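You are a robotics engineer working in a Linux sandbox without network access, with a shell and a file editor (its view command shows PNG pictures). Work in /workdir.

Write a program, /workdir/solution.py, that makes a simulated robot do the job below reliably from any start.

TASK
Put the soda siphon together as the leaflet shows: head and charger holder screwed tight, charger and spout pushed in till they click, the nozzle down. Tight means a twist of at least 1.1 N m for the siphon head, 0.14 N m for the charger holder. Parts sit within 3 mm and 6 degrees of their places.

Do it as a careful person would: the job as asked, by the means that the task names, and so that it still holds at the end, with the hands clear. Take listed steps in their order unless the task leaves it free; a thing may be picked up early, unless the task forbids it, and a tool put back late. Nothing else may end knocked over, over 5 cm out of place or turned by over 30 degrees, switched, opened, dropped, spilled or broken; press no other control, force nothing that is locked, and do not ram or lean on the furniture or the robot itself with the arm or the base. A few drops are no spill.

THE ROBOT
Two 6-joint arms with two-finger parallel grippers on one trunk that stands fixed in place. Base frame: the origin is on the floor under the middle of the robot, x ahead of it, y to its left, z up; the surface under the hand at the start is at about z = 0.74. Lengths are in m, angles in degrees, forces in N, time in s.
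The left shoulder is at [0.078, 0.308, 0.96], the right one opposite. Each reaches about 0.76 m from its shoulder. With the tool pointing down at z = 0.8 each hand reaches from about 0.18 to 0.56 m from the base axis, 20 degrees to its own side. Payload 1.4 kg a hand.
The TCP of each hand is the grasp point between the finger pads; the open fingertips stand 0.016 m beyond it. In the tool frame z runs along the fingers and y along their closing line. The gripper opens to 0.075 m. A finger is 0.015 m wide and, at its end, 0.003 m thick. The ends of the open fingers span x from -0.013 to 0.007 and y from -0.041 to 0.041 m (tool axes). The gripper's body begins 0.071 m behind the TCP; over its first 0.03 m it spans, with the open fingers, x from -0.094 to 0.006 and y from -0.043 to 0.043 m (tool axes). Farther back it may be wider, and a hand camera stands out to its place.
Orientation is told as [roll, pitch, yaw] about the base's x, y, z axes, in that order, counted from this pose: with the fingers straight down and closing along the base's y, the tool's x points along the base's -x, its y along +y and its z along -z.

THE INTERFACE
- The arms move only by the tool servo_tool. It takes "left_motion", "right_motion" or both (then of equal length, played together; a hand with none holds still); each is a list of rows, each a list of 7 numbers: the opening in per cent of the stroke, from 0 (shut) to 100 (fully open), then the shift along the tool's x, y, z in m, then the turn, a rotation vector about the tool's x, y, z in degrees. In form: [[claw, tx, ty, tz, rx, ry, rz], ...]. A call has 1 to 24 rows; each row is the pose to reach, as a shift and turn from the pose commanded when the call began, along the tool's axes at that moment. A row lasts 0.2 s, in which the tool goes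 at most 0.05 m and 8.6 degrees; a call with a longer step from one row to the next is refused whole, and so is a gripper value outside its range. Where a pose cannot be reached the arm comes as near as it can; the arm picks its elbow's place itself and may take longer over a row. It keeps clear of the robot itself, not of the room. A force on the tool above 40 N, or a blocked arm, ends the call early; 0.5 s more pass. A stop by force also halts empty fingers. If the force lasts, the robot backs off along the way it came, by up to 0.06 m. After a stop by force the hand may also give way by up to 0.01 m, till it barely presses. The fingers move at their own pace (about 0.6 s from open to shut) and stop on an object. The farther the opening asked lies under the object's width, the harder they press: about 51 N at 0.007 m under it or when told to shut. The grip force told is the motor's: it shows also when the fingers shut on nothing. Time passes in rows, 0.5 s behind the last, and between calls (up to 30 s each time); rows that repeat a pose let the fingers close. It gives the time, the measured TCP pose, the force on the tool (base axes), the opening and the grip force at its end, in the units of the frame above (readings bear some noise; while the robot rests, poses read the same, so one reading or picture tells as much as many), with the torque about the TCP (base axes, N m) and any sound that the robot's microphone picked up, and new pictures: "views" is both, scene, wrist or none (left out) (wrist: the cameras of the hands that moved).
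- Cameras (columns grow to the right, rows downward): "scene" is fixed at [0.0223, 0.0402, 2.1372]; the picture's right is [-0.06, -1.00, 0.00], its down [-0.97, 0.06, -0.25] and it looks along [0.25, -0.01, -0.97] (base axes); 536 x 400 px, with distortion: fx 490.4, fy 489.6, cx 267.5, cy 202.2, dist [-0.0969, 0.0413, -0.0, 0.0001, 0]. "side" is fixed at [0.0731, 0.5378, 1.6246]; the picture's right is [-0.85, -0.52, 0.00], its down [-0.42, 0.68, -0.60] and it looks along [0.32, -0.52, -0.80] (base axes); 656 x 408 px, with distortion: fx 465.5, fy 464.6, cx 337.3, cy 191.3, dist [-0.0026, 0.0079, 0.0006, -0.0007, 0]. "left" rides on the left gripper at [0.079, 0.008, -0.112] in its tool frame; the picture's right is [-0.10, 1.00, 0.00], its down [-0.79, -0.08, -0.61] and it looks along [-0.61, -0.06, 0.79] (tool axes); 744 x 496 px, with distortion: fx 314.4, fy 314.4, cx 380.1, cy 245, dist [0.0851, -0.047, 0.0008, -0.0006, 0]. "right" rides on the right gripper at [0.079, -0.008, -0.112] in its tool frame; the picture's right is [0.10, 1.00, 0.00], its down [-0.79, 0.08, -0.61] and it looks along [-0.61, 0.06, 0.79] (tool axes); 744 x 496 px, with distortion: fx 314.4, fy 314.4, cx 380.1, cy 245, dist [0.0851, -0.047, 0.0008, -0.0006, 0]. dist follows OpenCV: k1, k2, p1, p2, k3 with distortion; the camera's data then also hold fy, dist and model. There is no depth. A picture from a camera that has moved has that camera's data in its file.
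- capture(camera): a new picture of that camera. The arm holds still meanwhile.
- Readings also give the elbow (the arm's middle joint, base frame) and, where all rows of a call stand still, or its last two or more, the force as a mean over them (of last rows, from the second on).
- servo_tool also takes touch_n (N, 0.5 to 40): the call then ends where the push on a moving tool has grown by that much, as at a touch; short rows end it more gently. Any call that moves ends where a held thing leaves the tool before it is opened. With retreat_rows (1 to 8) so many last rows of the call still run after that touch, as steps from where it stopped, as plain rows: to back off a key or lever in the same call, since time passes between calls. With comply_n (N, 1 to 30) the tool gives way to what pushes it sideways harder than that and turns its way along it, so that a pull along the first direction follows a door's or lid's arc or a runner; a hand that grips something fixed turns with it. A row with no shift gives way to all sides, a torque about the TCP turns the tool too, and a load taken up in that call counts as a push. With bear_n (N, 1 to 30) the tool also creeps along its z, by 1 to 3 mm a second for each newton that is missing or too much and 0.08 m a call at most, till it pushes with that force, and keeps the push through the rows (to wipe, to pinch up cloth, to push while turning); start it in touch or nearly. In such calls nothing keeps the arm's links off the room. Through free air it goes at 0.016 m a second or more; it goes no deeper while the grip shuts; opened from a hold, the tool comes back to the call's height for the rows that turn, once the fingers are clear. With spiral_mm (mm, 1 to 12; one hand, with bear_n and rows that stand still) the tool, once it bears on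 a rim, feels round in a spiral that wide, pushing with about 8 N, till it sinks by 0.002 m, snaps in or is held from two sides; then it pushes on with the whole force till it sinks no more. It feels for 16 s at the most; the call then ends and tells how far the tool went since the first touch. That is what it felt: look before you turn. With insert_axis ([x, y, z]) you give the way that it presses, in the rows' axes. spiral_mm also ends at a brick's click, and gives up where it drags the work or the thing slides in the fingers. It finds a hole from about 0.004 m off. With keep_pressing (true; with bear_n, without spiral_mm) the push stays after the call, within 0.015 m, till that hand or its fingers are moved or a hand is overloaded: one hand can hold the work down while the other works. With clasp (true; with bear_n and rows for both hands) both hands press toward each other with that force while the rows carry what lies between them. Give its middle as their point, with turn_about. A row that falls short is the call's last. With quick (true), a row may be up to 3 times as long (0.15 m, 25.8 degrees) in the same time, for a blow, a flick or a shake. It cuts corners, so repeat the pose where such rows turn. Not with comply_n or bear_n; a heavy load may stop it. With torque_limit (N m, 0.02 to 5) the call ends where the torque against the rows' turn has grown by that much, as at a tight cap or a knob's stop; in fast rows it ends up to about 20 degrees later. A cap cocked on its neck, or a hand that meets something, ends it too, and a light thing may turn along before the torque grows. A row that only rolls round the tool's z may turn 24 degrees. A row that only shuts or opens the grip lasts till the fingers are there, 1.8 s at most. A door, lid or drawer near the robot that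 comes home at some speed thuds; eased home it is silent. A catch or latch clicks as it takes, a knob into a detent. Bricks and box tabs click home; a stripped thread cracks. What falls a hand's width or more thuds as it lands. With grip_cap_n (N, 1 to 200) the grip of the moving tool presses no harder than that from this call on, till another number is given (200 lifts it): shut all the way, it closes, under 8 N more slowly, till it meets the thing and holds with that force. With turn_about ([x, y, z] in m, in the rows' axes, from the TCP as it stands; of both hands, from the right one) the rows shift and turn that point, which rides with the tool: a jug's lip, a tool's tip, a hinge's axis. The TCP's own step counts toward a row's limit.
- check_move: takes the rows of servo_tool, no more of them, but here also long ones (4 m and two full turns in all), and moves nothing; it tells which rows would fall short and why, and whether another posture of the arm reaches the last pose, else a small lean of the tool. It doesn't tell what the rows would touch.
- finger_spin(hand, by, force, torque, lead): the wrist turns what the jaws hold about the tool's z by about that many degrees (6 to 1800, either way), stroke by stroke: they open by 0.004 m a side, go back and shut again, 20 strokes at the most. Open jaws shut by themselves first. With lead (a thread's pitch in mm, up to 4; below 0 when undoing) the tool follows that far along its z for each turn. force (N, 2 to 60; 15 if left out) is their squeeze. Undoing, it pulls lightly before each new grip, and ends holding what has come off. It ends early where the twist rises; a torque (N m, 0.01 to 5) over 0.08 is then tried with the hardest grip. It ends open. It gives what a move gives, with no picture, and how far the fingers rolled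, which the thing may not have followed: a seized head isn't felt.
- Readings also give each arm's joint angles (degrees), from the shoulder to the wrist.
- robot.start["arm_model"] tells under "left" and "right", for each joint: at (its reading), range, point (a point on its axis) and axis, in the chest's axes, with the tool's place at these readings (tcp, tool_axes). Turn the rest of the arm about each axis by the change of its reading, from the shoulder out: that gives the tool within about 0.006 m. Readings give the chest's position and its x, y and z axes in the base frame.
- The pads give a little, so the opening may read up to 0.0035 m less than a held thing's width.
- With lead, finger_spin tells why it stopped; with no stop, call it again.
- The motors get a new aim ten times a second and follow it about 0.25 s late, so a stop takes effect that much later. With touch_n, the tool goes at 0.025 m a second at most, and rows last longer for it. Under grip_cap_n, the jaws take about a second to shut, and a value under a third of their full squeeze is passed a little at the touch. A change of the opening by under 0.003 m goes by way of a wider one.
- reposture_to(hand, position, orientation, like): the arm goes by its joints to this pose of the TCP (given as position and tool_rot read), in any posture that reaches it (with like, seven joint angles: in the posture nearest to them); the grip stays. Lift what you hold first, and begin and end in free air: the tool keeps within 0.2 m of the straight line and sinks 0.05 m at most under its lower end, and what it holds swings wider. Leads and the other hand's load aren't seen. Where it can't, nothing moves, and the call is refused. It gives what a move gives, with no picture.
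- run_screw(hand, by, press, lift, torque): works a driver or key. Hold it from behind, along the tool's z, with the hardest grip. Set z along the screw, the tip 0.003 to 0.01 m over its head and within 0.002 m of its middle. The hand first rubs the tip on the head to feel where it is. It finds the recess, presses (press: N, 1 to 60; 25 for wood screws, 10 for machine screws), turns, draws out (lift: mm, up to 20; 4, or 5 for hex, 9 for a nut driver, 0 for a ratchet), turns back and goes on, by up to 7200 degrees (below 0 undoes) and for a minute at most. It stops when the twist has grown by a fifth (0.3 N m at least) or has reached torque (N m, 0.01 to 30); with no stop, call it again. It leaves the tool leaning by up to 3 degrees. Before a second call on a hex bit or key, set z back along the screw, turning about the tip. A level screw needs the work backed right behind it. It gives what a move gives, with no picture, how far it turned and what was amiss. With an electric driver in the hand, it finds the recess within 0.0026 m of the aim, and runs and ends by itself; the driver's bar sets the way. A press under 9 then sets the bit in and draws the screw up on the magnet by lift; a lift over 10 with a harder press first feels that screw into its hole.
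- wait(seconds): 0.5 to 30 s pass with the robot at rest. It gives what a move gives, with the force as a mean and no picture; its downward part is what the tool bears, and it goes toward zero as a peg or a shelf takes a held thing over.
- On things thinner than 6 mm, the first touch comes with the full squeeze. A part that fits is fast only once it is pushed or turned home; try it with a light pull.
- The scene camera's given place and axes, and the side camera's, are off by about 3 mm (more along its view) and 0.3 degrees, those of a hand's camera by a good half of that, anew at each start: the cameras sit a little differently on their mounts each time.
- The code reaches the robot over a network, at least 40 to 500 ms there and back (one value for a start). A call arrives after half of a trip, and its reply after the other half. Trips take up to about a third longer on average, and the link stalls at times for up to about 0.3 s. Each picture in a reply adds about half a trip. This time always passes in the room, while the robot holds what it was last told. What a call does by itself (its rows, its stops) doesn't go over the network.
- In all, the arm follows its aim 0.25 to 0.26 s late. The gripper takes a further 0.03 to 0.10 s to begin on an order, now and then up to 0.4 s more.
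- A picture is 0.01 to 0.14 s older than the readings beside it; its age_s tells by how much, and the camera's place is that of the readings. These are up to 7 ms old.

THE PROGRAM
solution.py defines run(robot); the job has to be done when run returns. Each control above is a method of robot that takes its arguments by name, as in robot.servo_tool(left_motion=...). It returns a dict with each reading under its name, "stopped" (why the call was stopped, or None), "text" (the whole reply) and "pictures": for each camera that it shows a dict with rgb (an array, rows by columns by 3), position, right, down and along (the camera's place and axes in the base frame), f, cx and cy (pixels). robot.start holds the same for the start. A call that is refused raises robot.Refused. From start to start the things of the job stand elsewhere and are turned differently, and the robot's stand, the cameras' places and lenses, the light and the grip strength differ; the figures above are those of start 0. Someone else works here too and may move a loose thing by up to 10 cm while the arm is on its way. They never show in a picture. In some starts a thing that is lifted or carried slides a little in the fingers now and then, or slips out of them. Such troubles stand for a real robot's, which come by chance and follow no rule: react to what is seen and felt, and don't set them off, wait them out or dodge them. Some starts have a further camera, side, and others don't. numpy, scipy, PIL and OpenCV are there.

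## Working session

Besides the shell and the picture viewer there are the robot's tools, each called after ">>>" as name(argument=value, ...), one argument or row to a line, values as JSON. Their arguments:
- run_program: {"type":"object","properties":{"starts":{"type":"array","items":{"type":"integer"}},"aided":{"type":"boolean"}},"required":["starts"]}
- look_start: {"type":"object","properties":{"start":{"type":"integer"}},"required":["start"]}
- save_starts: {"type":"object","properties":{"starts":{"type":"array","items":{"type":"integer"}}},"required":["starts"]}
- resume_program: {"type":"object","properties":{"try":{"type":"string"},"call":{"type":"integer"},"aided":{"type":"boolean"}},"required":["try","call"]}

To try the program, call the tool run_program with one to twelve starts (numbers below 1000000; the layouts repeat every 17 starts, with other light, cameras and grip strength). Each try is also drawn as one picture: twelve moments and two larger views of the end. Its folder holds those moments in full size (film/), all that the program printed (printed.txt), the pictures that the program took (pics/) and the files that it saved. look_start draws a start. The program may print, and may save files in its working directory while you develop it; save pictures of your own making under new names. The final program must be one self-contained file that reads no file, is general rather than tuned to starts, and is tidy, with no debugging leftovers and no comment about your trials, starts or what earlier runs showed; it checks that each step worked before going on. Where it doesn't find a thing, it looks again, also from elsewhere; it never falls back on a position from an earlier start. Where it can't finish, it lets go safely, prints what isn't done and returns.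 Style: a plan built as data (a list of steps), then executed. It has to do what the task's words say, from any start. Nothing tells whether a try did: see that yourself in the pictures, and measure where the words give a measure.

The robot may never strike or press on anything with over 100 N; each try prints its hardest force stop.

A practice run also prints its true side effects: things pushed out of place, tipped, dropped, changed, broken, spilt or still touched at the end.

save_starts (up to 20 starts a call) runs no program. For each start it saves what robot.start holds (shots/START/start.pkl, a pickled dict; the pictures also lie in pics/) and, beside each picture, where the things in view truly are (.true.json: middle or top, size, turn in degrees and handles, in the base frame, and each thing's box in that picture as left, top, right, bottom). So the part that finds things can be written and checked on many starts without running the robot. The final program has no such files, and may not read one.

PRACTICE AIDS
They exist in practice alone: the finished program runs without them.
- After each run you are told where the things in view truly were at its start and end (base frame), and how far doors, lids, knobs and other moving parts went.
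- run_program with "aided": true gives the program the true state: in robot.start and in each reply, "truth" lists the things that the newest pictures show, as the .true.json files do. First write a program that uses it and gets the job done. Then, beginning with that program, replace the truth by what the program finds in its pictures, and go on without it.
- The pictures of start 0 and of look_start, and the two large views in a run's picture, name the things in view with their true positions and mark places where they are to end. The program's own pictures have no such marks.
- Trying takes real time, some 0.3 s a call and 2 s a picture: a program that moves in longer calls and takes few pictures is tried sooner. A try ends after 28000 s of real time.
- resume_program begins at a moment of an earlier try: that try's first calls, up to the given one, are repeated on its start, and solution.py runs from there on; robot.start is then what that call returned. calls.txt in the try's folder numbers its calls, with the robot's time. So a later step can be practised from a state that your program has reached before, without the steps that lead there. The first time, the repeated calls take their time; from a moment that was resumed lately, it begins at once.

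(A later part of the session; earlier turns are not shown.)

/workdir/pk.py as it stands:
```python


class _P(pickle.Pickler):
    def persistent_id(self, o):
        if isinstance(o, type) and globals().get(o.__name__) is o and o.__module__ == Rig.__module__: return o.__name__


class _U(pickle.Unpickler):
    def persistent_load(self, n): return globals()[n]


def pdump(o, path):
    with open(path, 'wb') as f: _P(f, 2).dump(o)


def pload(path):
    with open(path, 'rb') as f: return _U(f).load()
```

```bash
cd /workdir && cat src/d_belief.py src/e_vision.py
```

```text
# ---------------------------------------------------------------- what is known of the poses

TABLE = 0.74
MOUNT = pose(np.array([79.1, -8, -112]) * MM,
             orthonormal(np.array([[0.0979, 0.9952, 0], [-0.7871, 0.0772, -0.6119], [-0.609, 0.0601, 0.7909]]).T))
MOUNTS = {"right": MOUNT, "left": np.diag([1, -1, 1, 1]) @ MOUNT @ np.diag([-1, 1, 1, 1])}
BACKLASH = np.radians([-0.13, -0.04, -0.01, 0, -0.06, -0.08])
WANDER = spread(0.8, 0.15)


class Belief:
    """One Kalman filter over the arms' errors and the poses of all things.

    Each entry has six numbers. A pose is held against its parent: the room (None), a hand or another thing.
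    A hand is its arm's base, the joints with their offsets and sag, a wander that changes with the posture,
    and the tool's own offset."""

    def __init__(self, chains):
        self.chains = chains
        kinds = ("", " base", " offset", " sag", " wander", " camera")
        names = [side + kind for side in SIDES for kind in kinds] + list(SHAPES)
        self.slot = {name: slice(6 * i, 6 * i + 6) for i, name in enumerate(names)}
        self.P = np.zeros((6 * len(names),) * 2)
        self.parent, self.local, self.hands = {}, {}, {}
        self.q = {side: chains[side].zero for side in SIDES}
        self.heading = {side: np.zeros(6) for side in SIDES}
        for side in SIDES:
            self.put(side + " base", pose(chains[side].points[0], turn(Y, -0.95)), spread(8, 0.5))
            self.put(side + " offset", np.zeros(6), spread(np.radians(0.35) / MM, 3.5))
            self.put(side + " sag", np.radians([0, 1.1, 0, 4, 9, 0]), np.diag(np.radians([0, 0.8, 0.8, 3, 5, 0]) ** 2))
            self.put(side + " wander", np.zeros(6), WANDER)
            self.put(side, pose(np.array([1.2, 0, -2]) * MM), spread(2, 0.3))
            self.put(side + " camera", MOUNTS[side], spread(1.5, 0.25), side)
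        self.first_doubt = self.P.copy()

    def put(self, name, local, cov, parent=None):
        self.forget(name)
        self.parent[name], self.local[name] = parent, local
        self.P[self.slot[name], self.slot[name]] = cov

    def forget(self, name):
        self.P[self.slot[name]] = self.P[:, self.slot[name]] = 0
        self.local.pop(name, None)
        self.parent.pop(name, None)

    def things(self):
        return [name for name in SHAPES if name in self.local]

    def root(self, name):
        """The hand that carries a thing, or else the thing that stands on the table under it."""
        while name not in SIDES and self.parent[name]:
            name = self.parent[name]
        return name

    def stack(self, name):
        """The thing and all that stands or falls with it."""
        return [other for other in self.things() if self.root(other) == self.root(name)]

    def load(self, side):
        return next((name for name in self.things() if self.parent[name] == side), None)

    def copy(self):
        other = copy.copy(self)
        other.P, other.parent, other.local = self.P.copy(), dict(self.parent), dict(self.local)
        other.q, other.heading, other.hands = dict(self.q), dict(self.heading), dict(self.hands)
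        return other

    # -- hands

    def base(self, side):
        return self.local[side + " base"] @ pose(-self.chains[side].points[0])

    def joint_errors(self, side, q):
        offset = self.local[side + " offset"] + BACKLASH * self.heading[side]
        return offset + self.local[side + " sag"] * self.chains[side].levers(q + offset)

    def arm_at(self, side, q):
        """The true pose of the tool and the true places of the joints at these readings."""
        T, _, points = self.chains[side].frames(q + self.joint_errors(side, q))
        base = self.base(side)
        return nudged(base @ T, self.local[side + " wander"]) @ self.local[side], apply(base, points)

    def posture(self, side, goal):
        """The readings at which the tool truly has this pose, and the room left to the arm's limits in degrees."""
        chain = self.chains[side]
        flange = nudged(goal @ inverse(self.local[side]), -self.local[side + " wander"])
        bent, spare = chain.solve(inverse(self.base(side)) @ flange)
        q = bent - self.joint_errors(side, bent - self.joint_errors(side, bent))
        room = np.degrees(np.minimum(q - chain.limits[:, 0], chain.limits[:, 1] - q).min(-1))
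        return q, np.minimum(room, spare / MM - 3)

    def eased(self, side, goal):
        """The same pose of the tool, leaning by up to 20 degrees where the wrist cannot bend that far."""
        chain, q = self.chains[side], self.posture(side, goal)[0]
        excess = np.clip(q[..., 3] - np.clip(q[..., 3], *(chain.limits[3] + np.radians([8, -8]))), -0.35, 0.35)
        return pose(origin(goal), rot_exp(-chain.frames(q)[1][..., 3, :] * excess[..., None]) @ axes(goal))

    def moved(self, side, q):
        change = q - self.q[side]
        self.heading[side] = np.where(np.abs(change) > np.radians(0.15), np.sign(change), self.heading[side])
        self.q[side] = q
        self.hands.pop(side, None)
        travel = np.degrees(norm(change * [1, 1, 1, 0.7, 0.7, 0.5]))
        keep, slot = np.exp(-travel / 80 - 0.02 * min(travel, 1)), self.slot[side + " wander"]
        self.local[side + " wander"] = self.local[side + " wander"] * keep
        self.P[slot] *= keep
        self.P[:, slot] *= keep
        self.P[slot, slot] += WANDER * (1 - keep ** 2)

    # -- poses

    def pose(self, name):
        if name is None:
            return np.eye(4)
        if name in SIDES:
            if name not in self.hands:
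                self.hands[name] = self.arm_at(name, self.q[name])[0]
            return self.hands[name]
        return self.pose(self.parent[name]) @ self.local[name]

    def linear(self, name):
        """A pose in the room, and how its twist follows from the filter's entries."""
        J = np.zeros((6, len(self.P)))
        if name is None:
            return np.eye(4), J
        if name in SIDES:
            chain, q, base = self.chains[name], self.q[name], self.local[name + " base"]
            bent = q + self.joint_errors(name, q)
            flange, by_joint = chain.jacobian(bent)
            above = nudged(self.base(name) @ flange, self.local[name + " wander"])
            J[:, self.slot[name + " base"]] = carry(origin(above) - origin(base))
            J[:, self.slot[name + " offset"]] = both(axes(base)) @ by_joint
            J[:, self.slot[name + " sag"]] = both(axes(base)) @ by_joint * chain.levers(bent)
            J[:, self.slot[name + " wander"]] = np.eye(6)
        else:
            above, J = self.linear(self.parent[name])
        T = above @ self.local[name]
        J = carry(origin(T) - origin(above)) @ J
        J[:, self.slot[name]] += both(axes(above))
        return T, J

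    def relative(self, name, frame):
        """A pose in the axes of another, and how its twist in those axes follows from the entries."""
        (T, J), (F, K) = self.linear(name), self.linear(frame)
        return inverse(F) @ T, both(axes(F).T) @ (J - carry(origin(T) - origin(F)) @ K)

    def doubt(self, name, frame, point=(0, 0, 0)):
        """The covariance of a point of a thing, in the axes of another."""
        T, J = self.relative(name, frame)
        J = (carry(rotate(axes(T), point)) @ J)[:3]
        return J @ self.P @ J.T

    def loosen(self, name, cov, point=(0, 0, 0)):
        """The thing may have moved about this point of it; cov is given in its parent's axes."""
        M = np.eye(6) if self.local[name].ndim == 1 else carry(-rotate(axes(self.local[name]), point))
        self.P[self.slot[name], self.slot[name]] += M @ cov @ M.T

    def attach(self, name, parent):
        """From now on the thing moves with this parent."""
        local, J = self.relative(name, parent)
        M = np.eye(len(self.P))
        M[self.slot[name]] = J
        self.P = M @ self.P @ M.T
        self.parent[name], self.local[name] = parent, local

    def update(self, J, information, pull):
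        """Takes in a measurement with the cost (J x)' information (J x) / 2 - pull' (J x)."""
        PJ = self.P @ J.T
        gain = PJ @ np.linalg.inv(np.eye(len(J)) + information @ J @ PJ)
        step = gain @ pull
        self.P = self.P - gain @ information @ PJ.T
        self.P, self.hands = (self.P + self.P.T) / 2, {}
        for name, local in self.local.items():
            own = step[self.slot[name]]
            self.local[name] = local + own if local.ndim == 1 else nudged(local, own)

    def tie(self, name, frame, point, at, rows, mm, axis=None, degrees=1.0):
        """A point of the thing lies at the given place of the frame along the frame's axes named by rows;
        axis = (direction in the thing, direction in the frame) makes these two agree as well."""
        T, J = self.relative(name, frame)
        J = carry(rotate(axes(T), point)) @ J
        information, error = np.zeros((6, 6)), np.r_[np.asarray(at) - apply(T, point), 0, 0, 0]
        information[rows, rows] = (np.asarray(mm) * MM) ** -2
        if axis is not None:
            now, wanted = rotate(axes(T), axis[0]), unit(axis[1])
            error[3:] = unit(cross(now, wanted)) * np.radians(degrees_between(now, wanted))
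            information[3:, 3:] = (np.eye(3) - np.outer(wanted, wanted)) / np.radians(degrees) ** 2
        self.update(J, information, information @ error)


# ---------------------------------------------------------------- seeing

def ramp(x, zero, one):
    return np.clip((x - zero) / (one - zero), 0, 1)


# How well a colour suits a surface, from its brightness v and its green and blue shares g and b; the table is 1.
COLOURS = {
    "black": lambda v, g, b: ramp(v, 0.7, 0.42) * ramp(b, 0.55, 0.75) * ramp(b, 1.6, 1.3),
    "red": lambda v, g, b: ramp(g, 0.78, 0.58) * ramp(b - g, -0.16, -0.08),
    "orange": lambda v, g, b: ramp(g, 0.74, 0.62) * ramp(b - g, -0.08, -0.16) * ramp(v, 0.4, 0.7),
    "gold": lambda v, g, b: ramp(g, 0.58, 0.68) * ramp(b - g, -0.2, -0.38),
    "wood": lambda v, g, b: ramp(g, 0.58, 0.68) * ramp(b - g, -0.07, -0.16) * ramp(b - g, -0.48, -0.36),
    "blue": lambda v, g, b: ramp(b, 1.18, 1.52),
    "paper": lambda v, g, b: ramp(v, 0.95, 1.3) * ramp(b, 0.65, 0.8) * ramp(b, 1.4, 1.2),
    "white top": lambda v, g, b: ramp(v, 0.75, 1.1) * ramp(b, 0.65, 0.8) * ramp(b, 1.4, 1.2) * ramp(
        v / (cv2.morphologyEx(v, cv2.MORPH_OPEN, np.ones((27, 27))) + 0.01), 1.04, 1.22),
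    "white": lambda v, g, b: ramp(v, 0.2, 0.4) * ramp(b, 0.65, 0.8) * ramp(b, 1.4, 1.2),
}
LOOKS_LIKE = {"hand": "black", "black top": "black", "hole": "black", "gold top": "gold"}
PALETTE = [LOOKS_LIKE.get(s, s) for s in SURFACES]
NONE, HAND = SURFACES.index("none"), SURFACES.index("hand")


def sample(image, uv):
    """Bilinear samples at an array of pixels with three dimensions."""
    uv = uv.astype(np.float32)
    return cv2.remap(image, uv[..., 0], uv[..., 1], cv2.INTER_LINEAR, borderMode=cv2.BORDER_REPLICATE)


def windows(image, uv, reach):
    """The square patches around some pixels."""
    uv = np.round(uv).astype(int)
    low = uv.min(0)
    crop = cv2.warpAffine(image, np.c_[np.eye(2), reach - low], (uv.max(0) - low + 2 * reach + 1).tolist(),
                          flags=cv2.INTER_NEAREST)
    return sliding_window_view(crop, (2 * reach + 1,) * 2)[uv[:, 1] - low[1], uv[:, 0] - low[0]]


class View:
    """A hand camera's picture, with its colours told against the table's."""

    def __init__(self, side, picture, grey):
        self.side, self.camera, self.lens = side, side + " camera", Lens(picture)
        self.image = picture["rgb"].astype(np.float32) / np.float32(grey)
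        self.maps = {}

    def colour(self, name):
        if "shares" not in self.maps:
            red, green, blue = cv2.split(cv2.GaussianBlur(self.image, (0, 0), 0.7))
            self.maps["shares"] = (np.maximum(np.maximum(red, green), blue), (green + 0.05) / (red + 0.05),
                                   (blue + 0.05) / (red + 0.05))
        if name not in self.maps:
            self.maps[name] = COLOURS[name](*self.maps["shares"])
        return self.maps[name]

    def edges(self):
        """Each pixel's edge strength times the cosine and the sine of twice its direction."""
        if "edges" not in self.maps:
            tone = cv2.GaussianBlur(np.sqrt(self.image + 0.05), (0, 0), 0.8)
            gx, gy = cv2.Sobel(tone, -1, 1, 0, scale=0.125), cv2.Sobel(tone, -1, 0, 1, scale=0.125)
            xx, yy, xy = (cv2.transform(a * b, np.ones((1, 3))) for a, b in ((gx, gx), (gy, gy), (gx, gy)))
            size = np.sqrt(xx + yy) + 1e-6
            gain = 1 / (size * (size + 0.025))
            self.maps["edges"] = ((xx - yy) * gain, 2 * xy * gain)
        return self.maps["edges"]

    def suits(self, outline, fetch):
        """How well the colours on both sides suit each point of an outline; fetch(map, points, side) reads a map."""
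        result = None
        for a, b in set(zip(outline.inner, outline.outer)):
            chosen, weight = np.flatnonzero((outline.inner == a) & (outline.outer == b)), np.float32(1)
            for own, far, side in ((PALETTE[a], PALETTE[b], -1), (PALETTE[b], PALETTE[a], 1)):
                if own in COLOURS:
                    weight = weight * (0.2 + 0.8 * fetch(self.colour(own), chosen, side))
                elif own == "none" and far in COLOURS and far != "white":
                    weight = weight * (1 - 0.7 * fetch(self.colour(far), chosen, side))
            if np.ndim(weight):
                result = np.ones((len(outline.uv),) + weight.shape[1:], np.float32) if result is None else result
                result[chosen] = weight
        return 1 if result is None else result


def scenery(belief, widths, camera, without=()):
    """All known shapes with their poses in a camera's axes."""
    back = inverse(belief.pose(camera))
    shapes = {name: SHAPES[name] for name in belief.things()}
    shapes.update({side: hand_shape(side, round(widths[side], 4)) for side in SIDES})
    return {name: (shape, back @ belief.pose(name)) for name, shape in shapes.items() if name not in without}


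def cast(scene, rays):
    """Distance, surface and the number in the scene of what each ray from the camera meets first."""
    depth, surface, number = np.full(len(rays), np.inf), np.zeros(len(rays), int), np.full(len(rays), -1)
    for i, (shape, T) in enumerate(scene):
        d, s = shape.cast(T, rays)
        nearer = d < depth
        depth[nearer], surface[nearer], number[nearer] = d[nearer], s[nearer], i
    return depth, surface, number


class Outline:
    """The visible edges of a shape whose pose T is given in the camera's axes."""

    def __init__(self, shape, T, lens, others, count=150):
        self.lens, self.points, self.share = lens, np.zeros((0, 3)), 0.0
        distance = max(norm(apply(T, shape.centre)), 0.06)
        spacing = max(2.2 * distance / lens.f[0], shape.radius / 50)
        points, tangents = shape.edges(origin(inverse(T)), spacing)
        seen, along = apply(T, points), tangents @ axes(T).T
        across = cross(unit(seen), along)
        keep = lens.inside(lens.pixels(seen), 4) & (norm(across) > 0.1)
        if not keep.any():
            return
        length = (norm(across) * spacing * lens.f[0] / norm(seen))[keep]
        points, tangents, seen, across = points[keep], tangents[keep], seen[keep], unit(across[keep])
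        aside = across * 0.25 * distance / lens.f[0]
        rays = unit(np.vstack([seen - aside, seen + aside]))
        depth, surface = (a.reshape(2, -1) for a in shape.cast(T, rays))
        own = (depth.max(0) > norm(seen) - MM) & (surface[0] != surface[1])
        points, tangents, seen, across = points[own], tangents[own], seen[own], across[own]
        depth, surface = depth[:, own], surface[:, own]
        wide = aside[own] * 6
        near, behind, _ = (a.reshape(2, -1) for a in cast(others, unit(np.vstack([seen - wide, seen + wide]))))
        surface = np.where((near < depth - MM) & (surface == NONE), behind, surface)
        looks = np.array(PALETTE)[surface]
        clear = (near.min(0) > norm(seen) - 3 * MM) & ~((looks[0] == looks[1]) & (behind == HAND).any(0))
        self.share = clear.sum() / max(len(clear), 1) * keep.mean()
        self.length = length[own] @ clear
        run = np.cumsum(length[own] * clear) / max(self.length / count, 1.5)
        chosen = np.flatnonzero(np.diff(np.floor(run), prepend=0))
        self.points, self.tangents = points[chosen], tangents[chosen]
        self.inner, self.outer = surface[:, chosen]
        self.across = across[chosen] @ axes(T)
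        self.place(T)

    def place(self, T):
        """Projects the same points for another pose: pixels, normals, and pixels per twist."""
        seen = apply(T, self.points)
        self.uv = self.lens.pixels(seen)
        by_shift = np.swapaxes(self.lens.pixels(seen[:, None] + 1e-5 * np.eye(3)) - self.uv[:, None], 1, 2) / 1e-5
        tangent = unit(rotate(by_shift, self.tangents @ axes(T).T))
        normal = tangent[:, ::-1] * [-1, 1]
        self.normal = normal * np.where(dot(normal, rotate(by_shift, self.across @ axes(T).T)) < 0, -1, 1)[:, None]
        self.by_twist = np.concatenate([by_shift, -by_shift @ skew(seen - origin(T))], -1)
        self.normal_by_twist = np.einsum("ni,nij->nj", self.normal, self.by_twist)


class Match:
    """A shape fitted to a picture. The pose is prior + root @ z, so z counts standard deviations."""

    def __init__(self, view, shape, prior, cov, others):
        self.view, self.shape, self.prior, self.others = view, shape, prior, others
        values, vectors = np.linalg.eigh(cov + spread(0.3, 0.2))
        self.root = vectors * np.sqrt(values)
        self.z, self.support, self.outline = np.zeros(6), 0.0, None

    def pose(self):
        return nudged(self.prior, self.root @ self.z)

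    def draw(self):
        self.outline = Outline(self.shape, self.pose(), self.view.lens, self.others)
        return len(self.outline.points) >= 12 and self.view.lens.inside(self.outline.uv).all()

    def blur(self):
        """How many pixels the prior leaves open."""
        return np.sqrt((norm(self.outline.by_twist @ self.root) ** 2).mean(0).max())

    def scan(self, reach, bends=True):
        """Tries all shifts within reach for a few changes of size and tilt, and keeps the best."""
        line, view = self.outline, self.view
        field = line.by_twist @ self.root
        mean = field.mean(0)
        still = np.linalg.svd(mean)[2][2:].T
        _, sizes, ways = np.linalg.svd(line.normal_by_twist @ self.root @ still, full_matrices=False)
        steps = np.minimum(2.0 * sizes[:3] / np.sqrt(len(field)) / 1.3, [5, 2, 1] if bends else 0).astype(int)
        trials = np.array(list(itertools.product(*(np.arange(-n, n + 1) * 2.2 / (n + 0.3) for n in steps))))
        trials = trials[norm(trials) < 2.9] @ ways[:3] @ still.T
        offsets = np.clip(np.round(np.einsum("nij,tj->tni", field, trials)), -25, 25).astype(int)
        slack = np.abs(offsets).max()
        angle = 2 * np.arctan2(line.normal[:, 1], line.normal[:, 0]).astype(np.float32)[:, None, None]
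        cos, sin = (windows(m, line.uv, reach + slack) for m in view.edges())
        response = np.maximum(cos * np.cos(angle) + sin * np.sin(angle), 0) * view.suits(
            line, lambda m, i, side: windows(m, line.uv[i] + 2 * side * line.normal[i], reach + slack))
        response = cv2.dilate(response.reshape(-1, response.shape[2]), np.ones((3, 3))).reshape(response.shape)
        patches = sliding_window_view(response, (2 * reach + 1,) * 2, axis=(1, 2))
        shifts = np.stack(np.meshgrid(*[np.arange(-reach, reach + 1)] * 2), -1) @ np.linalg.pinv(mean).T
        best = -np.inf
        for trial, offset in zip(trials, offsets + slack):
            fit = cv2.blur(patches[np.arange(len(offset)), offset[:, 1], offset[:, 0]].mean(0), (2, 2), anchor=(0, 0))
            score = fit - dot(self.z + trial + shifts, self.z + trial + shifts) / 150
            if score.max() > best:
                best, at = score.max(), np.unravel_index(score.argmax(), score.shape)
                z, self.support = self.z + trial + shifts[at], fit[at]
        self.z = z

    def probe(self, reach):
        """The distance along each normal to the likeliest edge, and how good that edge is."""
        line, view = self.outline, self.view
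        s = np.arange(-reach - 1.25, reach + 1.3, 0.5)
        path = line.uv[:, None] + s[:, None] * line.normal[:, None]
        beside = (line.normal[:, ::-1] * [-1, 1])[:, None]
        profile = sum(sample(view.image, path + k * beside) for k in (-1, 0, 1)) / 3
        step = norm(profile[:, 3:] - profile[:, :-3])
        s, path = (s[3:] + s[:-3]) / 2, (path[:, 3:] + path[:, :-3]) / 2
        angle = 2 * np.arctan2(line.normal[:, 1], line.normal[:, 0])[:, None]
        cos, sin = (sample(m, path) for m in view.edges())
        good = np.maximum(cos * np.cos(angle) + sin * np.sin(angle), 0) * view.suits(
            line, lambda m, i, side: sample(m, path[i] + 2 * side * line.normal[i, None]))
        peak = (step[:, 1:-1] >= step[:, 2:]) & (step[:, 1:-1] > step[:, :-2])
        score = peak * good[:, 1:-1] * np.sqrt(step[:, 1:-1]) * np.exp(-0.5 * (s[1:-1] / (0.8 * reach)) ** 2)
        rows, i = np.arange(len(score)), score.argmax(1) + 1
        a, b, c = step[rows, i - 1], step[rows, i], step[rows, i + 1]
        found = score.max(1) > 0
        return np.where(found, s[i] + 0.25 * (a - c) / np.minimum(a - 2 * b + c, -1e-6), 0), found * good[rows, i]

    def settle(self, reach):
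        """One round of robust least squares on the edges near the outline."""
        self.outline.place(self.pose())
        gap, good = self.probe(reach)
        J = self.outline.normal_by_twist
        A, start = J @ self.root, self.z
        trust = good * min(self.outline.length / 6, 40) / len(gap) / max(0.5, reach / 3) ** 2
        for _ in range(5):
            miss = gap - A @ (self.z - start)
            weight = trust / (1 + (miss / (reach / 3)) ** 2)
            self.z = np.linalg.solve(A.T @ (weight[:, None] * A) + np.eye(6), A.T @ (weight * (gap + A @ start)))
        self.support = float(np.mean(good * ramp(np.abs(gap - A @ (self.z - start)), 1.6, 0.6)))
        self.information, self.pull = J.T @ (weight[:, None] * J), J.T @ (weight * (gap + A @ start))

    def find(self, guess=None, reach=70):
        """Looks near the guess, or as far around the prior as that leaves open. False if the shape is out of view."""
        if guess is not None:
            self.z = np.linalg.solve(self.root, twist_to(self.prior, guess))
        if not self.draw():
            return False
        if self.blur() > 1.2:
            self.scan(int(min(3.5 * self.blur() + 2, reach)))
        return True

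    def polish(self):
        for reaches in ((4, 3), (2, 1.5, 1.5)):
            if not self.draw():
                self.support = 0.0
                return
            for reach in reaches:
                self.settle(reach)

    def evidence(self):
        """The fit as information, no surer than shapes and lenses allow."""
        T = self.pose()
        middle = apply(T, self.outline.points.mean(0))
        floor = spread(0.12 + 0.7 * norm(middle), 0.3)
        floor[:3, :3] += np.outer(middle, middle) * 0.005 ** 2
        M = carry(origin(T) - middle)
        soften = np.linalg.inv(np.eye(6) + self.information @ M @ floor @ M.T)
        return soften @ self.information, soften @ self.pull
```

```bash
cd /workdir && cat src/f_find.py; cat mk.sh; cat lib.py; cat ed.py; ls
```

```text
# ---------------------------------------------------------------- finding the things

BENCH = ((0.13, 0.64), (-0.58, 0.48))
LYING = {"tube": pose((0, 0, 4 * MM), turn(Y, 86))}
# name: its colour, the middle of that colour in the thing (mm), half its width (mm), turns to try (degrees)
MARKS = {
    "bottle": ("red", (0, 0, 70), 30, [0]),
    "gasket": ("orange", (0, 0, 4), 14, [0]),
    "foot": ("black", (0, 0, 10), 40, [0]),
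    "block": ("wood", (0, 0, 28), 45, range(0, 180, 20)),
    "tube": ("blue", (0, 0, 148), 11, range(0, 360, 15)),
    "sleeve": ("white top", (0, 0, 56), 17, [0]),
    "holder": ("black", (0, 0, 40), 16, [0]),
    "charger": ("gold", (0, 0, 38), 10, [0]),
    "head": ("gold", (52, 0, 50), 9, range(0, 360, 20)),
    "spout": ("black", (-18, 0, 0), 10, range(0, 360, 20)),
}
ENOUGH = {"bottle": 0.4, "gasket": 0.4, "foot": 0.35, "block": 0.35, "tube": 0.3, "sleeve": 0.35, "holder": 0.4,
          "charger": 0.35, "head": 0.3, "spout": 0.3, "left": 0.3, "right": 0.3}


def resting_poses(name):
    """The ways a thing may rest, as poses over the point (0, 0) of the table, with how far each may be off."""
    turns = MARKS[name][3]
    free = np.ptp(turns) / len(turns)
    if name == "tube":
        ways = [(LYING[name], spread((60, 60, 0.7), (0.5, 0.5, free))),
                (pose((0, 0, 8 * MM), turn(Y, 21)), spread((60, 60, 5), (6, 6, 6)))]
    elif name == "spout":
        ways = [(pose((0, 0, 47.4 * MM)), spread((60, 60, 1.5), (3, 2, free)))]
    else:
        ways = [(np.eye(4), spread((60, 60, 0.1), (0.1, 0.1, free)))]
    return [(pose((0, 0, TABLE), turn(Z, yaw)) @ T, cov) for T, cov in ways for yaw in turns]


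def patches_of(view, camera, scene, colour, height, size, count):
    """Places at this height over the table where the picture shows an unexplained patch of a colour."""
    cell = 3 * MM
    grid = np.stack(np.meshgrid(*(np.arange(*span, cell) for span in BENCH), [height]), -1)[:, :, 0]
    seen = apply(inverse(camera), grid)
    uv = view.lens.pixels(seen)
    level = sample(view.colour(colour), uv) * view.lens.inside(uv)
    lit = level > 0.1
    depth, surface, _ = cast(scene, unit(seen[lit]))
    level[lit] *= (depth > norm(seen[lit]) - 15 * MM) & (np.array(PALETTE)[surface] != colour)
    scale = size * MM / cell
    level = cv2.morphologyEx(level, cv2.MORPH_CLOSE, np.ones((2 * int(min(scale, 5)) + 1,) * 2))
    blob = cv2.GaussianBlur(level, (0, 0), 0.6 * scale) - 0.9 * cv2.GaussianBlur(level, (0, 0), 1.8 * scale)
    peaks = (blob >= cv2.dilate(blob, np.ones((2 * int(scale) + 1,) * 2))) & (blob > 0.1)
    return grid[peaks][np.argsort(-blob[peaks])[:count]]


class Eyes:
    """Keeps the belief in step with the hand cameras' pictures."""

    def __init__(self, belief, widths, grey):
        self.belief, self.widths, self.grey = belief, widths, grey

    def view(self, side, picture):
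        return View(side, picture, self.grey[side])

    def learn_grey(self, side, shots):
        """The table's colour in this camera: the middle of the brighter half of the table's middle."""
        grid = np.stack(np.meshgrid(np.linspace(0.2, 0.46, 40), np.linspace(-0.3, 0.2, 60), [TABLE]), -1).reshape(-1, 3)
        colours = []
        for camera, picture in shots:
            lens = Lens(picture)
            uv = lens.pixels(apply(inverse(camera), grid))
            u, v = uv[lens.inside(uv) & (uv[:, 1] < 200)].astype(int).T
            colours.append(picture["rgb"][v, u])
        colours = np.vstack(colours).astype(float) + 1
        shade = colours / colours.mean(1, keepdims=True)
        self.grey[side] = np.median(shade, 0) * np.percentile(colours.mean(1), 60)

    def match(self, view, name, belief=None):
        belief = belief or self.belief
        scene = scenery(belief, self.widths, view.camera)
        shape, _ = scene.pop(name)
        prior, J = belief.relative(name, view.camera)
        match = Match(view, shape, prior, J @ belief.P @ J.T, list(scene.values()))
        match.name, match.J = name, J
        return match

    def accept(self, match):
        self.belief.update(match.J, *match.evidence())

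    def track(self, view, name):
        """Refines a known thing. True if it is seen, False if it should show but does not, else None."""
        match = self.match(view, name)
        if not match.find() or match.outline.share < 0.25:
            return None
        plain = match.outline.share > 0.6 and match.blur() < 20
        match.polish()
        self.note(view, match)
        if match.support > 0.85 * ENOUGH[name] and match.outline.share > 0.2 and norm(match.z) < 5.5:
            self.accept(match)
            return True
        return False if plain and (match.support < 0.6 * ENOUGH[name] or norm(match.z) > 5.5) else None

    def track_widely(self, view, name):
        """Seeks a thing that has moved more than was thought: on the table, in the fingers or on its base."""
        trial, parent = self.belief.copy(), self.belief.parent[name]
        trial.loosen(name, spread((12, 12, 0.1), (0.1, 0.1, 12)) if parent is None else
                     spread((4, 1, 4), (4, 10, 4)) if parent in SIDES else spread((2, 2, 5), (5, 5, 15)), SHAPES[name].centre)
        match = self.match(view, name, trial)
        if not match.find():
            return False
        if match.draw():
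            match.scan(6)
        match.polish()
        self.note(view, match)
        if match.support < ENOUGH[name] + 0.05 or match.outline.share < 0.35 or norm(match.z) > 4.5:
            return False
        self.belief.P = trial.P
        self.accept(match)
        return True

    def note(self, view, match):
        pass

    def candidates(self, view, name):
        """The best fit for each likely place of a thing that rests on the table, best first."""
        colour, mark, size, _ = MARKS[name]
        belief = self.belief.copy()
        belief.forget(name)
        camera, scene = belief.pose(view.camera), list(scenery(belief, self.widths, view.camera).values())
        found = []
        for height, ways in itertools.groupby(resting_poses(name), lambda w: round(apply(w[0], np.array(mark) * MM)[2], 3)):
            ways = list(ways)
            for place in patches_of(view, camera, scene, colour, height, size, 3):
                if name == "spout" and "block" in belief.local and norm(place - origin(belief.pose("block"))) > 0.1:
                    continue
                trials = []
                for T, cov in ways:
                    belief.put(name, shifted(T, place - apply(T, np.array(mark) * MM)), cov)
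                    match = self.match(view, name, belief)
                    match.start = belief.local[name], cov
                    if match.draw() and match.outline.share > 0.45:
                        reach = int(4 + (0.5 * size + 3) * MM * view.lens.f[0] / norm(place - origin(camera)))
                        match.scan(reach, bends=len(ways) == 1)
                        trials.append(match)
                trials = sorted(trials, key=lambda m: -m.support)[:3]
                for match in trials:
                    if match.draw():
                        match.scan(5)
                    match.polish()
                trials = [m for m in trials if m.support > 0 and m.outline.share > 0.45]
                found += sorted(trials, key=lambda m: -m.support)[:1]
        return sorted(found, key=lambda m: -m.support)

    def adopt(self, match):
        self.belief.put(match.name, *match.start)
        self.accept(match)

    def track_all(self, view, names=None):
        """Refines the known things, the surest to be told first; returns what was told of each."""
        return {name: self.track(view, name) for name in MARKS
                if name in self.belief.local and (names is None or name in names)}

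    def track_fingers(self, view):
        """The fingers show where the camera sits on its hand."""
        return self.track(view, view.side)


class Shot:
    """A picture with the postures that it was taken in."""

    def __init__(self, eyes, side, picture):
        self.side, self.picture = side, picture
        self.q, self.heading = dict(eyes.belief.q), dict(eyes.belief.heading)

    def recall(self, eyes):
        for side in SIDES:
            eyes.belief.moved(side, self.q[side])
        eyes.belief.heading = dict(self.heading)
        return self.picture and eyes.view(self.side, self.picture)


def find_leaflet(eyes, shots):
    """Tries all places of the leaning sheet for a border that is white inside and not outside."""
    share, zero = np.linspace(0.02, 0.98, 30), np.zeros(30)
    border = [(np.c_[zero + out, (share - 0.5) * 420], 1) for out in (5, 295)]
    border += [(np.c_[share * 300, zero + y], 1) for y in (-205, 205)]
    border += [(np.c_[zero + out, (share - 0.5) * 420], -1) for out in (-8, 308)]
    border += [(np.c_[share * 300, zero + y], -1) for y in (-218, 218)]
    up, across = np.vstack([b[0] for b in border]).T
    points, signs = np.c_[up * 0.543, across, up * 0.84] * MM, np.repeat([b[1] for b in border], 30)
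    x, y, yaw = (a.ravel() for a in np.meshgrid(np.arange(0.46, 0.66, 0.007), np.arange(-0.22, 0.22, 0.008), [-3, 0, 3]))
    poses, score = pose(np.c_[x, y, 0 * x + TABLE], turn(Z, yaw)), 0
    for shot in shots:
        view = shot.recall(eyes)
        uv = view.lens.pixels(apply(inverse(eyes.belief.pose(view.camera)) @ poses, points))
        white = cv2.GaussianBlur(view.colour("paper"), (0, 0), 1.5)
        score = score + (sample(white, uv) * view.lens.inside(uv)) @ signs
    eyes.belief.put("leaflet", poses[score.argmax()], spread(0, 0))


def find_in_shots(eyes, shots, name):
    """Adopts the place of a thing that most of the pictures agree on."""
    best, now = None, Shot(eyes, None, None)
    for shot in shots:
        for match in eyes.candidates(shot.recall(eyes), name)[:1]:
            if match.support < ENOUGH[name]:
                continue
            trial = Eyes(eyes.belief.copy(), eyes.widths, eyes.grey)
            trial.adopt(match)
            votes = [trial.track(other.recall(trial), name) for other in shots if other is not shot]
            merit = match.support - ENOUGH[name] + 0.1 * votes.count(True) - 0.15 * votes.count(False)
            if merit > (best[0] if best else 0):
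                best = merit, trial.belief
        if best and best[0] > 0.3:
            break
    if best:
        vars(eyes.belief).update(vars(best[1]))
    now.recall(eyes)
    return bool(best)


def read_survey(eyes, shots):
    """Finds the things, and the arms' errors with them, from pictures of the whole table."""
    belief, now = eyes.belief, Shot(eyes, None, None)
    for side in SIDES:
        eyes.learn_grey(side, [(belief.arm_at(side, s.q[side])[0] @ MOUNTS[side], s.picture)
                               for s in shots if s.side == side])
    for shot in shots:
        view = shot.recall(eyes)
        eyes.track_fingers(view)
        eyes.track_all(view)
        for name in ("bottle", "gasket", "foot", "block"):
            if name not in belief.local:
                for match in eyes.candidates(view, name)[:1]:
                    if match.support > ENOUGH[name] + 0.15 and match.outline.share > 0.7:
                        eyes.adopt(match)
    belief.P = belief.first_doubt.copy()
    for name in belief.things():
        belief.loosen(name, spread((8, 8, 0.1), (0.1, 0.1, 3)))
    for side in SIDES:
        for name in (side + " offset", side + " base"):
            belief.P[belief.slot[name], belief.slot[name]] *= 0.25
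    for shot in shots:
        view = shot.recall(eyes)
        eyes.track_fingers(view)
        eyes.track_all(view)
    find_leaflet(eyes, shots)
    for name in ("bottle", "gasket", "foot", "block", "spout", "tube", "head", "charger", "holder", "sleeve"):
        if name not in belief.local:
            find_in_shots(eyes, shots, name)
    now.recall(eyes)
#!/bin/bash
# mk.sh [resume state] [extra file]: development build
cd /workdir
{ echo 'import os; os.environ["OMP_NUM_THREADS"]="1"; os.environ["OPENBLAS_NUM_THREADS"]="1"'; cat src/[a-y]_*.py dev.py pk.py; echo "RESUME = '${1:+/workdir/runs/$1}'"; [ -n "$2" ] && cat $2; } > solution.py
python3 -c "import ast;ast.parse(open('solution.py').read())"
import os; os.environ['OMP_NUM_THREADS']='1'; os.environ['OPENBLAS_NUM_THREADS']='1'
import glob,pickle,time
for _f in sorted(glob.glob('/workdir/src/[a-y]_*.py')): exec(compile(open(_f).read(),_f,'exec'))
from dv import *
exec(open('/workdir/pk.py').read())
np.set_printoptions(precision=2,suppress=True,linewidth=200)
cv2.setNumThreads(1)
NAMES={'siphon foot':'foot','siphon bottle':'bottle','neck sleeve':'sleeve','riser tube':'tube','head gasket':'gasket','siphon head':'head','siphon spout':'spout','soda charger':'charger','charger holder':'holder','drying block':'block','leaflet':'leaflet'}
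def state(d,i):
    s,_,tr,_=pload(f'/workdir/runs/{d}/state{i}.pkl'); rig=Rig.__new__(Rig); vars(rig).update(s); return rig
fmt=lambda a:' '.join('  .' if not np.isfinite(x) else f'{x:3.0f}' for x in a)
def sub(f,a,b):
    f='/workdir/'+f; s=open(f).read(); assert s.count(a)==1,(f,a,s.count(a)); open(f,'w').write(s.replace(a,b))
def between(f,a,b,new):
    f='/workdir/'+f; s=open(f).read(); i=s.index(a); j=s.index(b,i+1) if b else len(s); open(f,'w').write(s[:i]+new+s[j:])
an1.py
an10.py
an11.py
an12.py
an13.py
an2.py
an20.py
an21.py
an22.py
an3.py
an4.py
an5.py
an6.py
an7.py
an8.py
an9.py
ba.py
bak
boxfit.py
db3.pkl
db4.pkl
dev.py
dv.py
ed.py
explib.py
kin.py
lib.py
main_a.py
main_b.py
mk.sh
o1.txt
o2.txt
pics
pk.py
poses.pkl
runs
shots
show.sh
solution.py
src
start0
t1.py
t10.py
t11.py
t12.py
t13.py
t14.py
t15.py
t16.py
t17.py
t18.py
t19.py
t2.py
t20.py
t21.py
t22.py
t23.py
t24.py
t25.py
t26.py
t27.py
t28.py
t29.py
t3.py
t4.py
t5.py
t6.py
t7.py
t8.py
t9.py
truth.py
v
vt.py
x1.py
x2.py
x3.py
x4.py
x5.py
x6.py
x7.py
```

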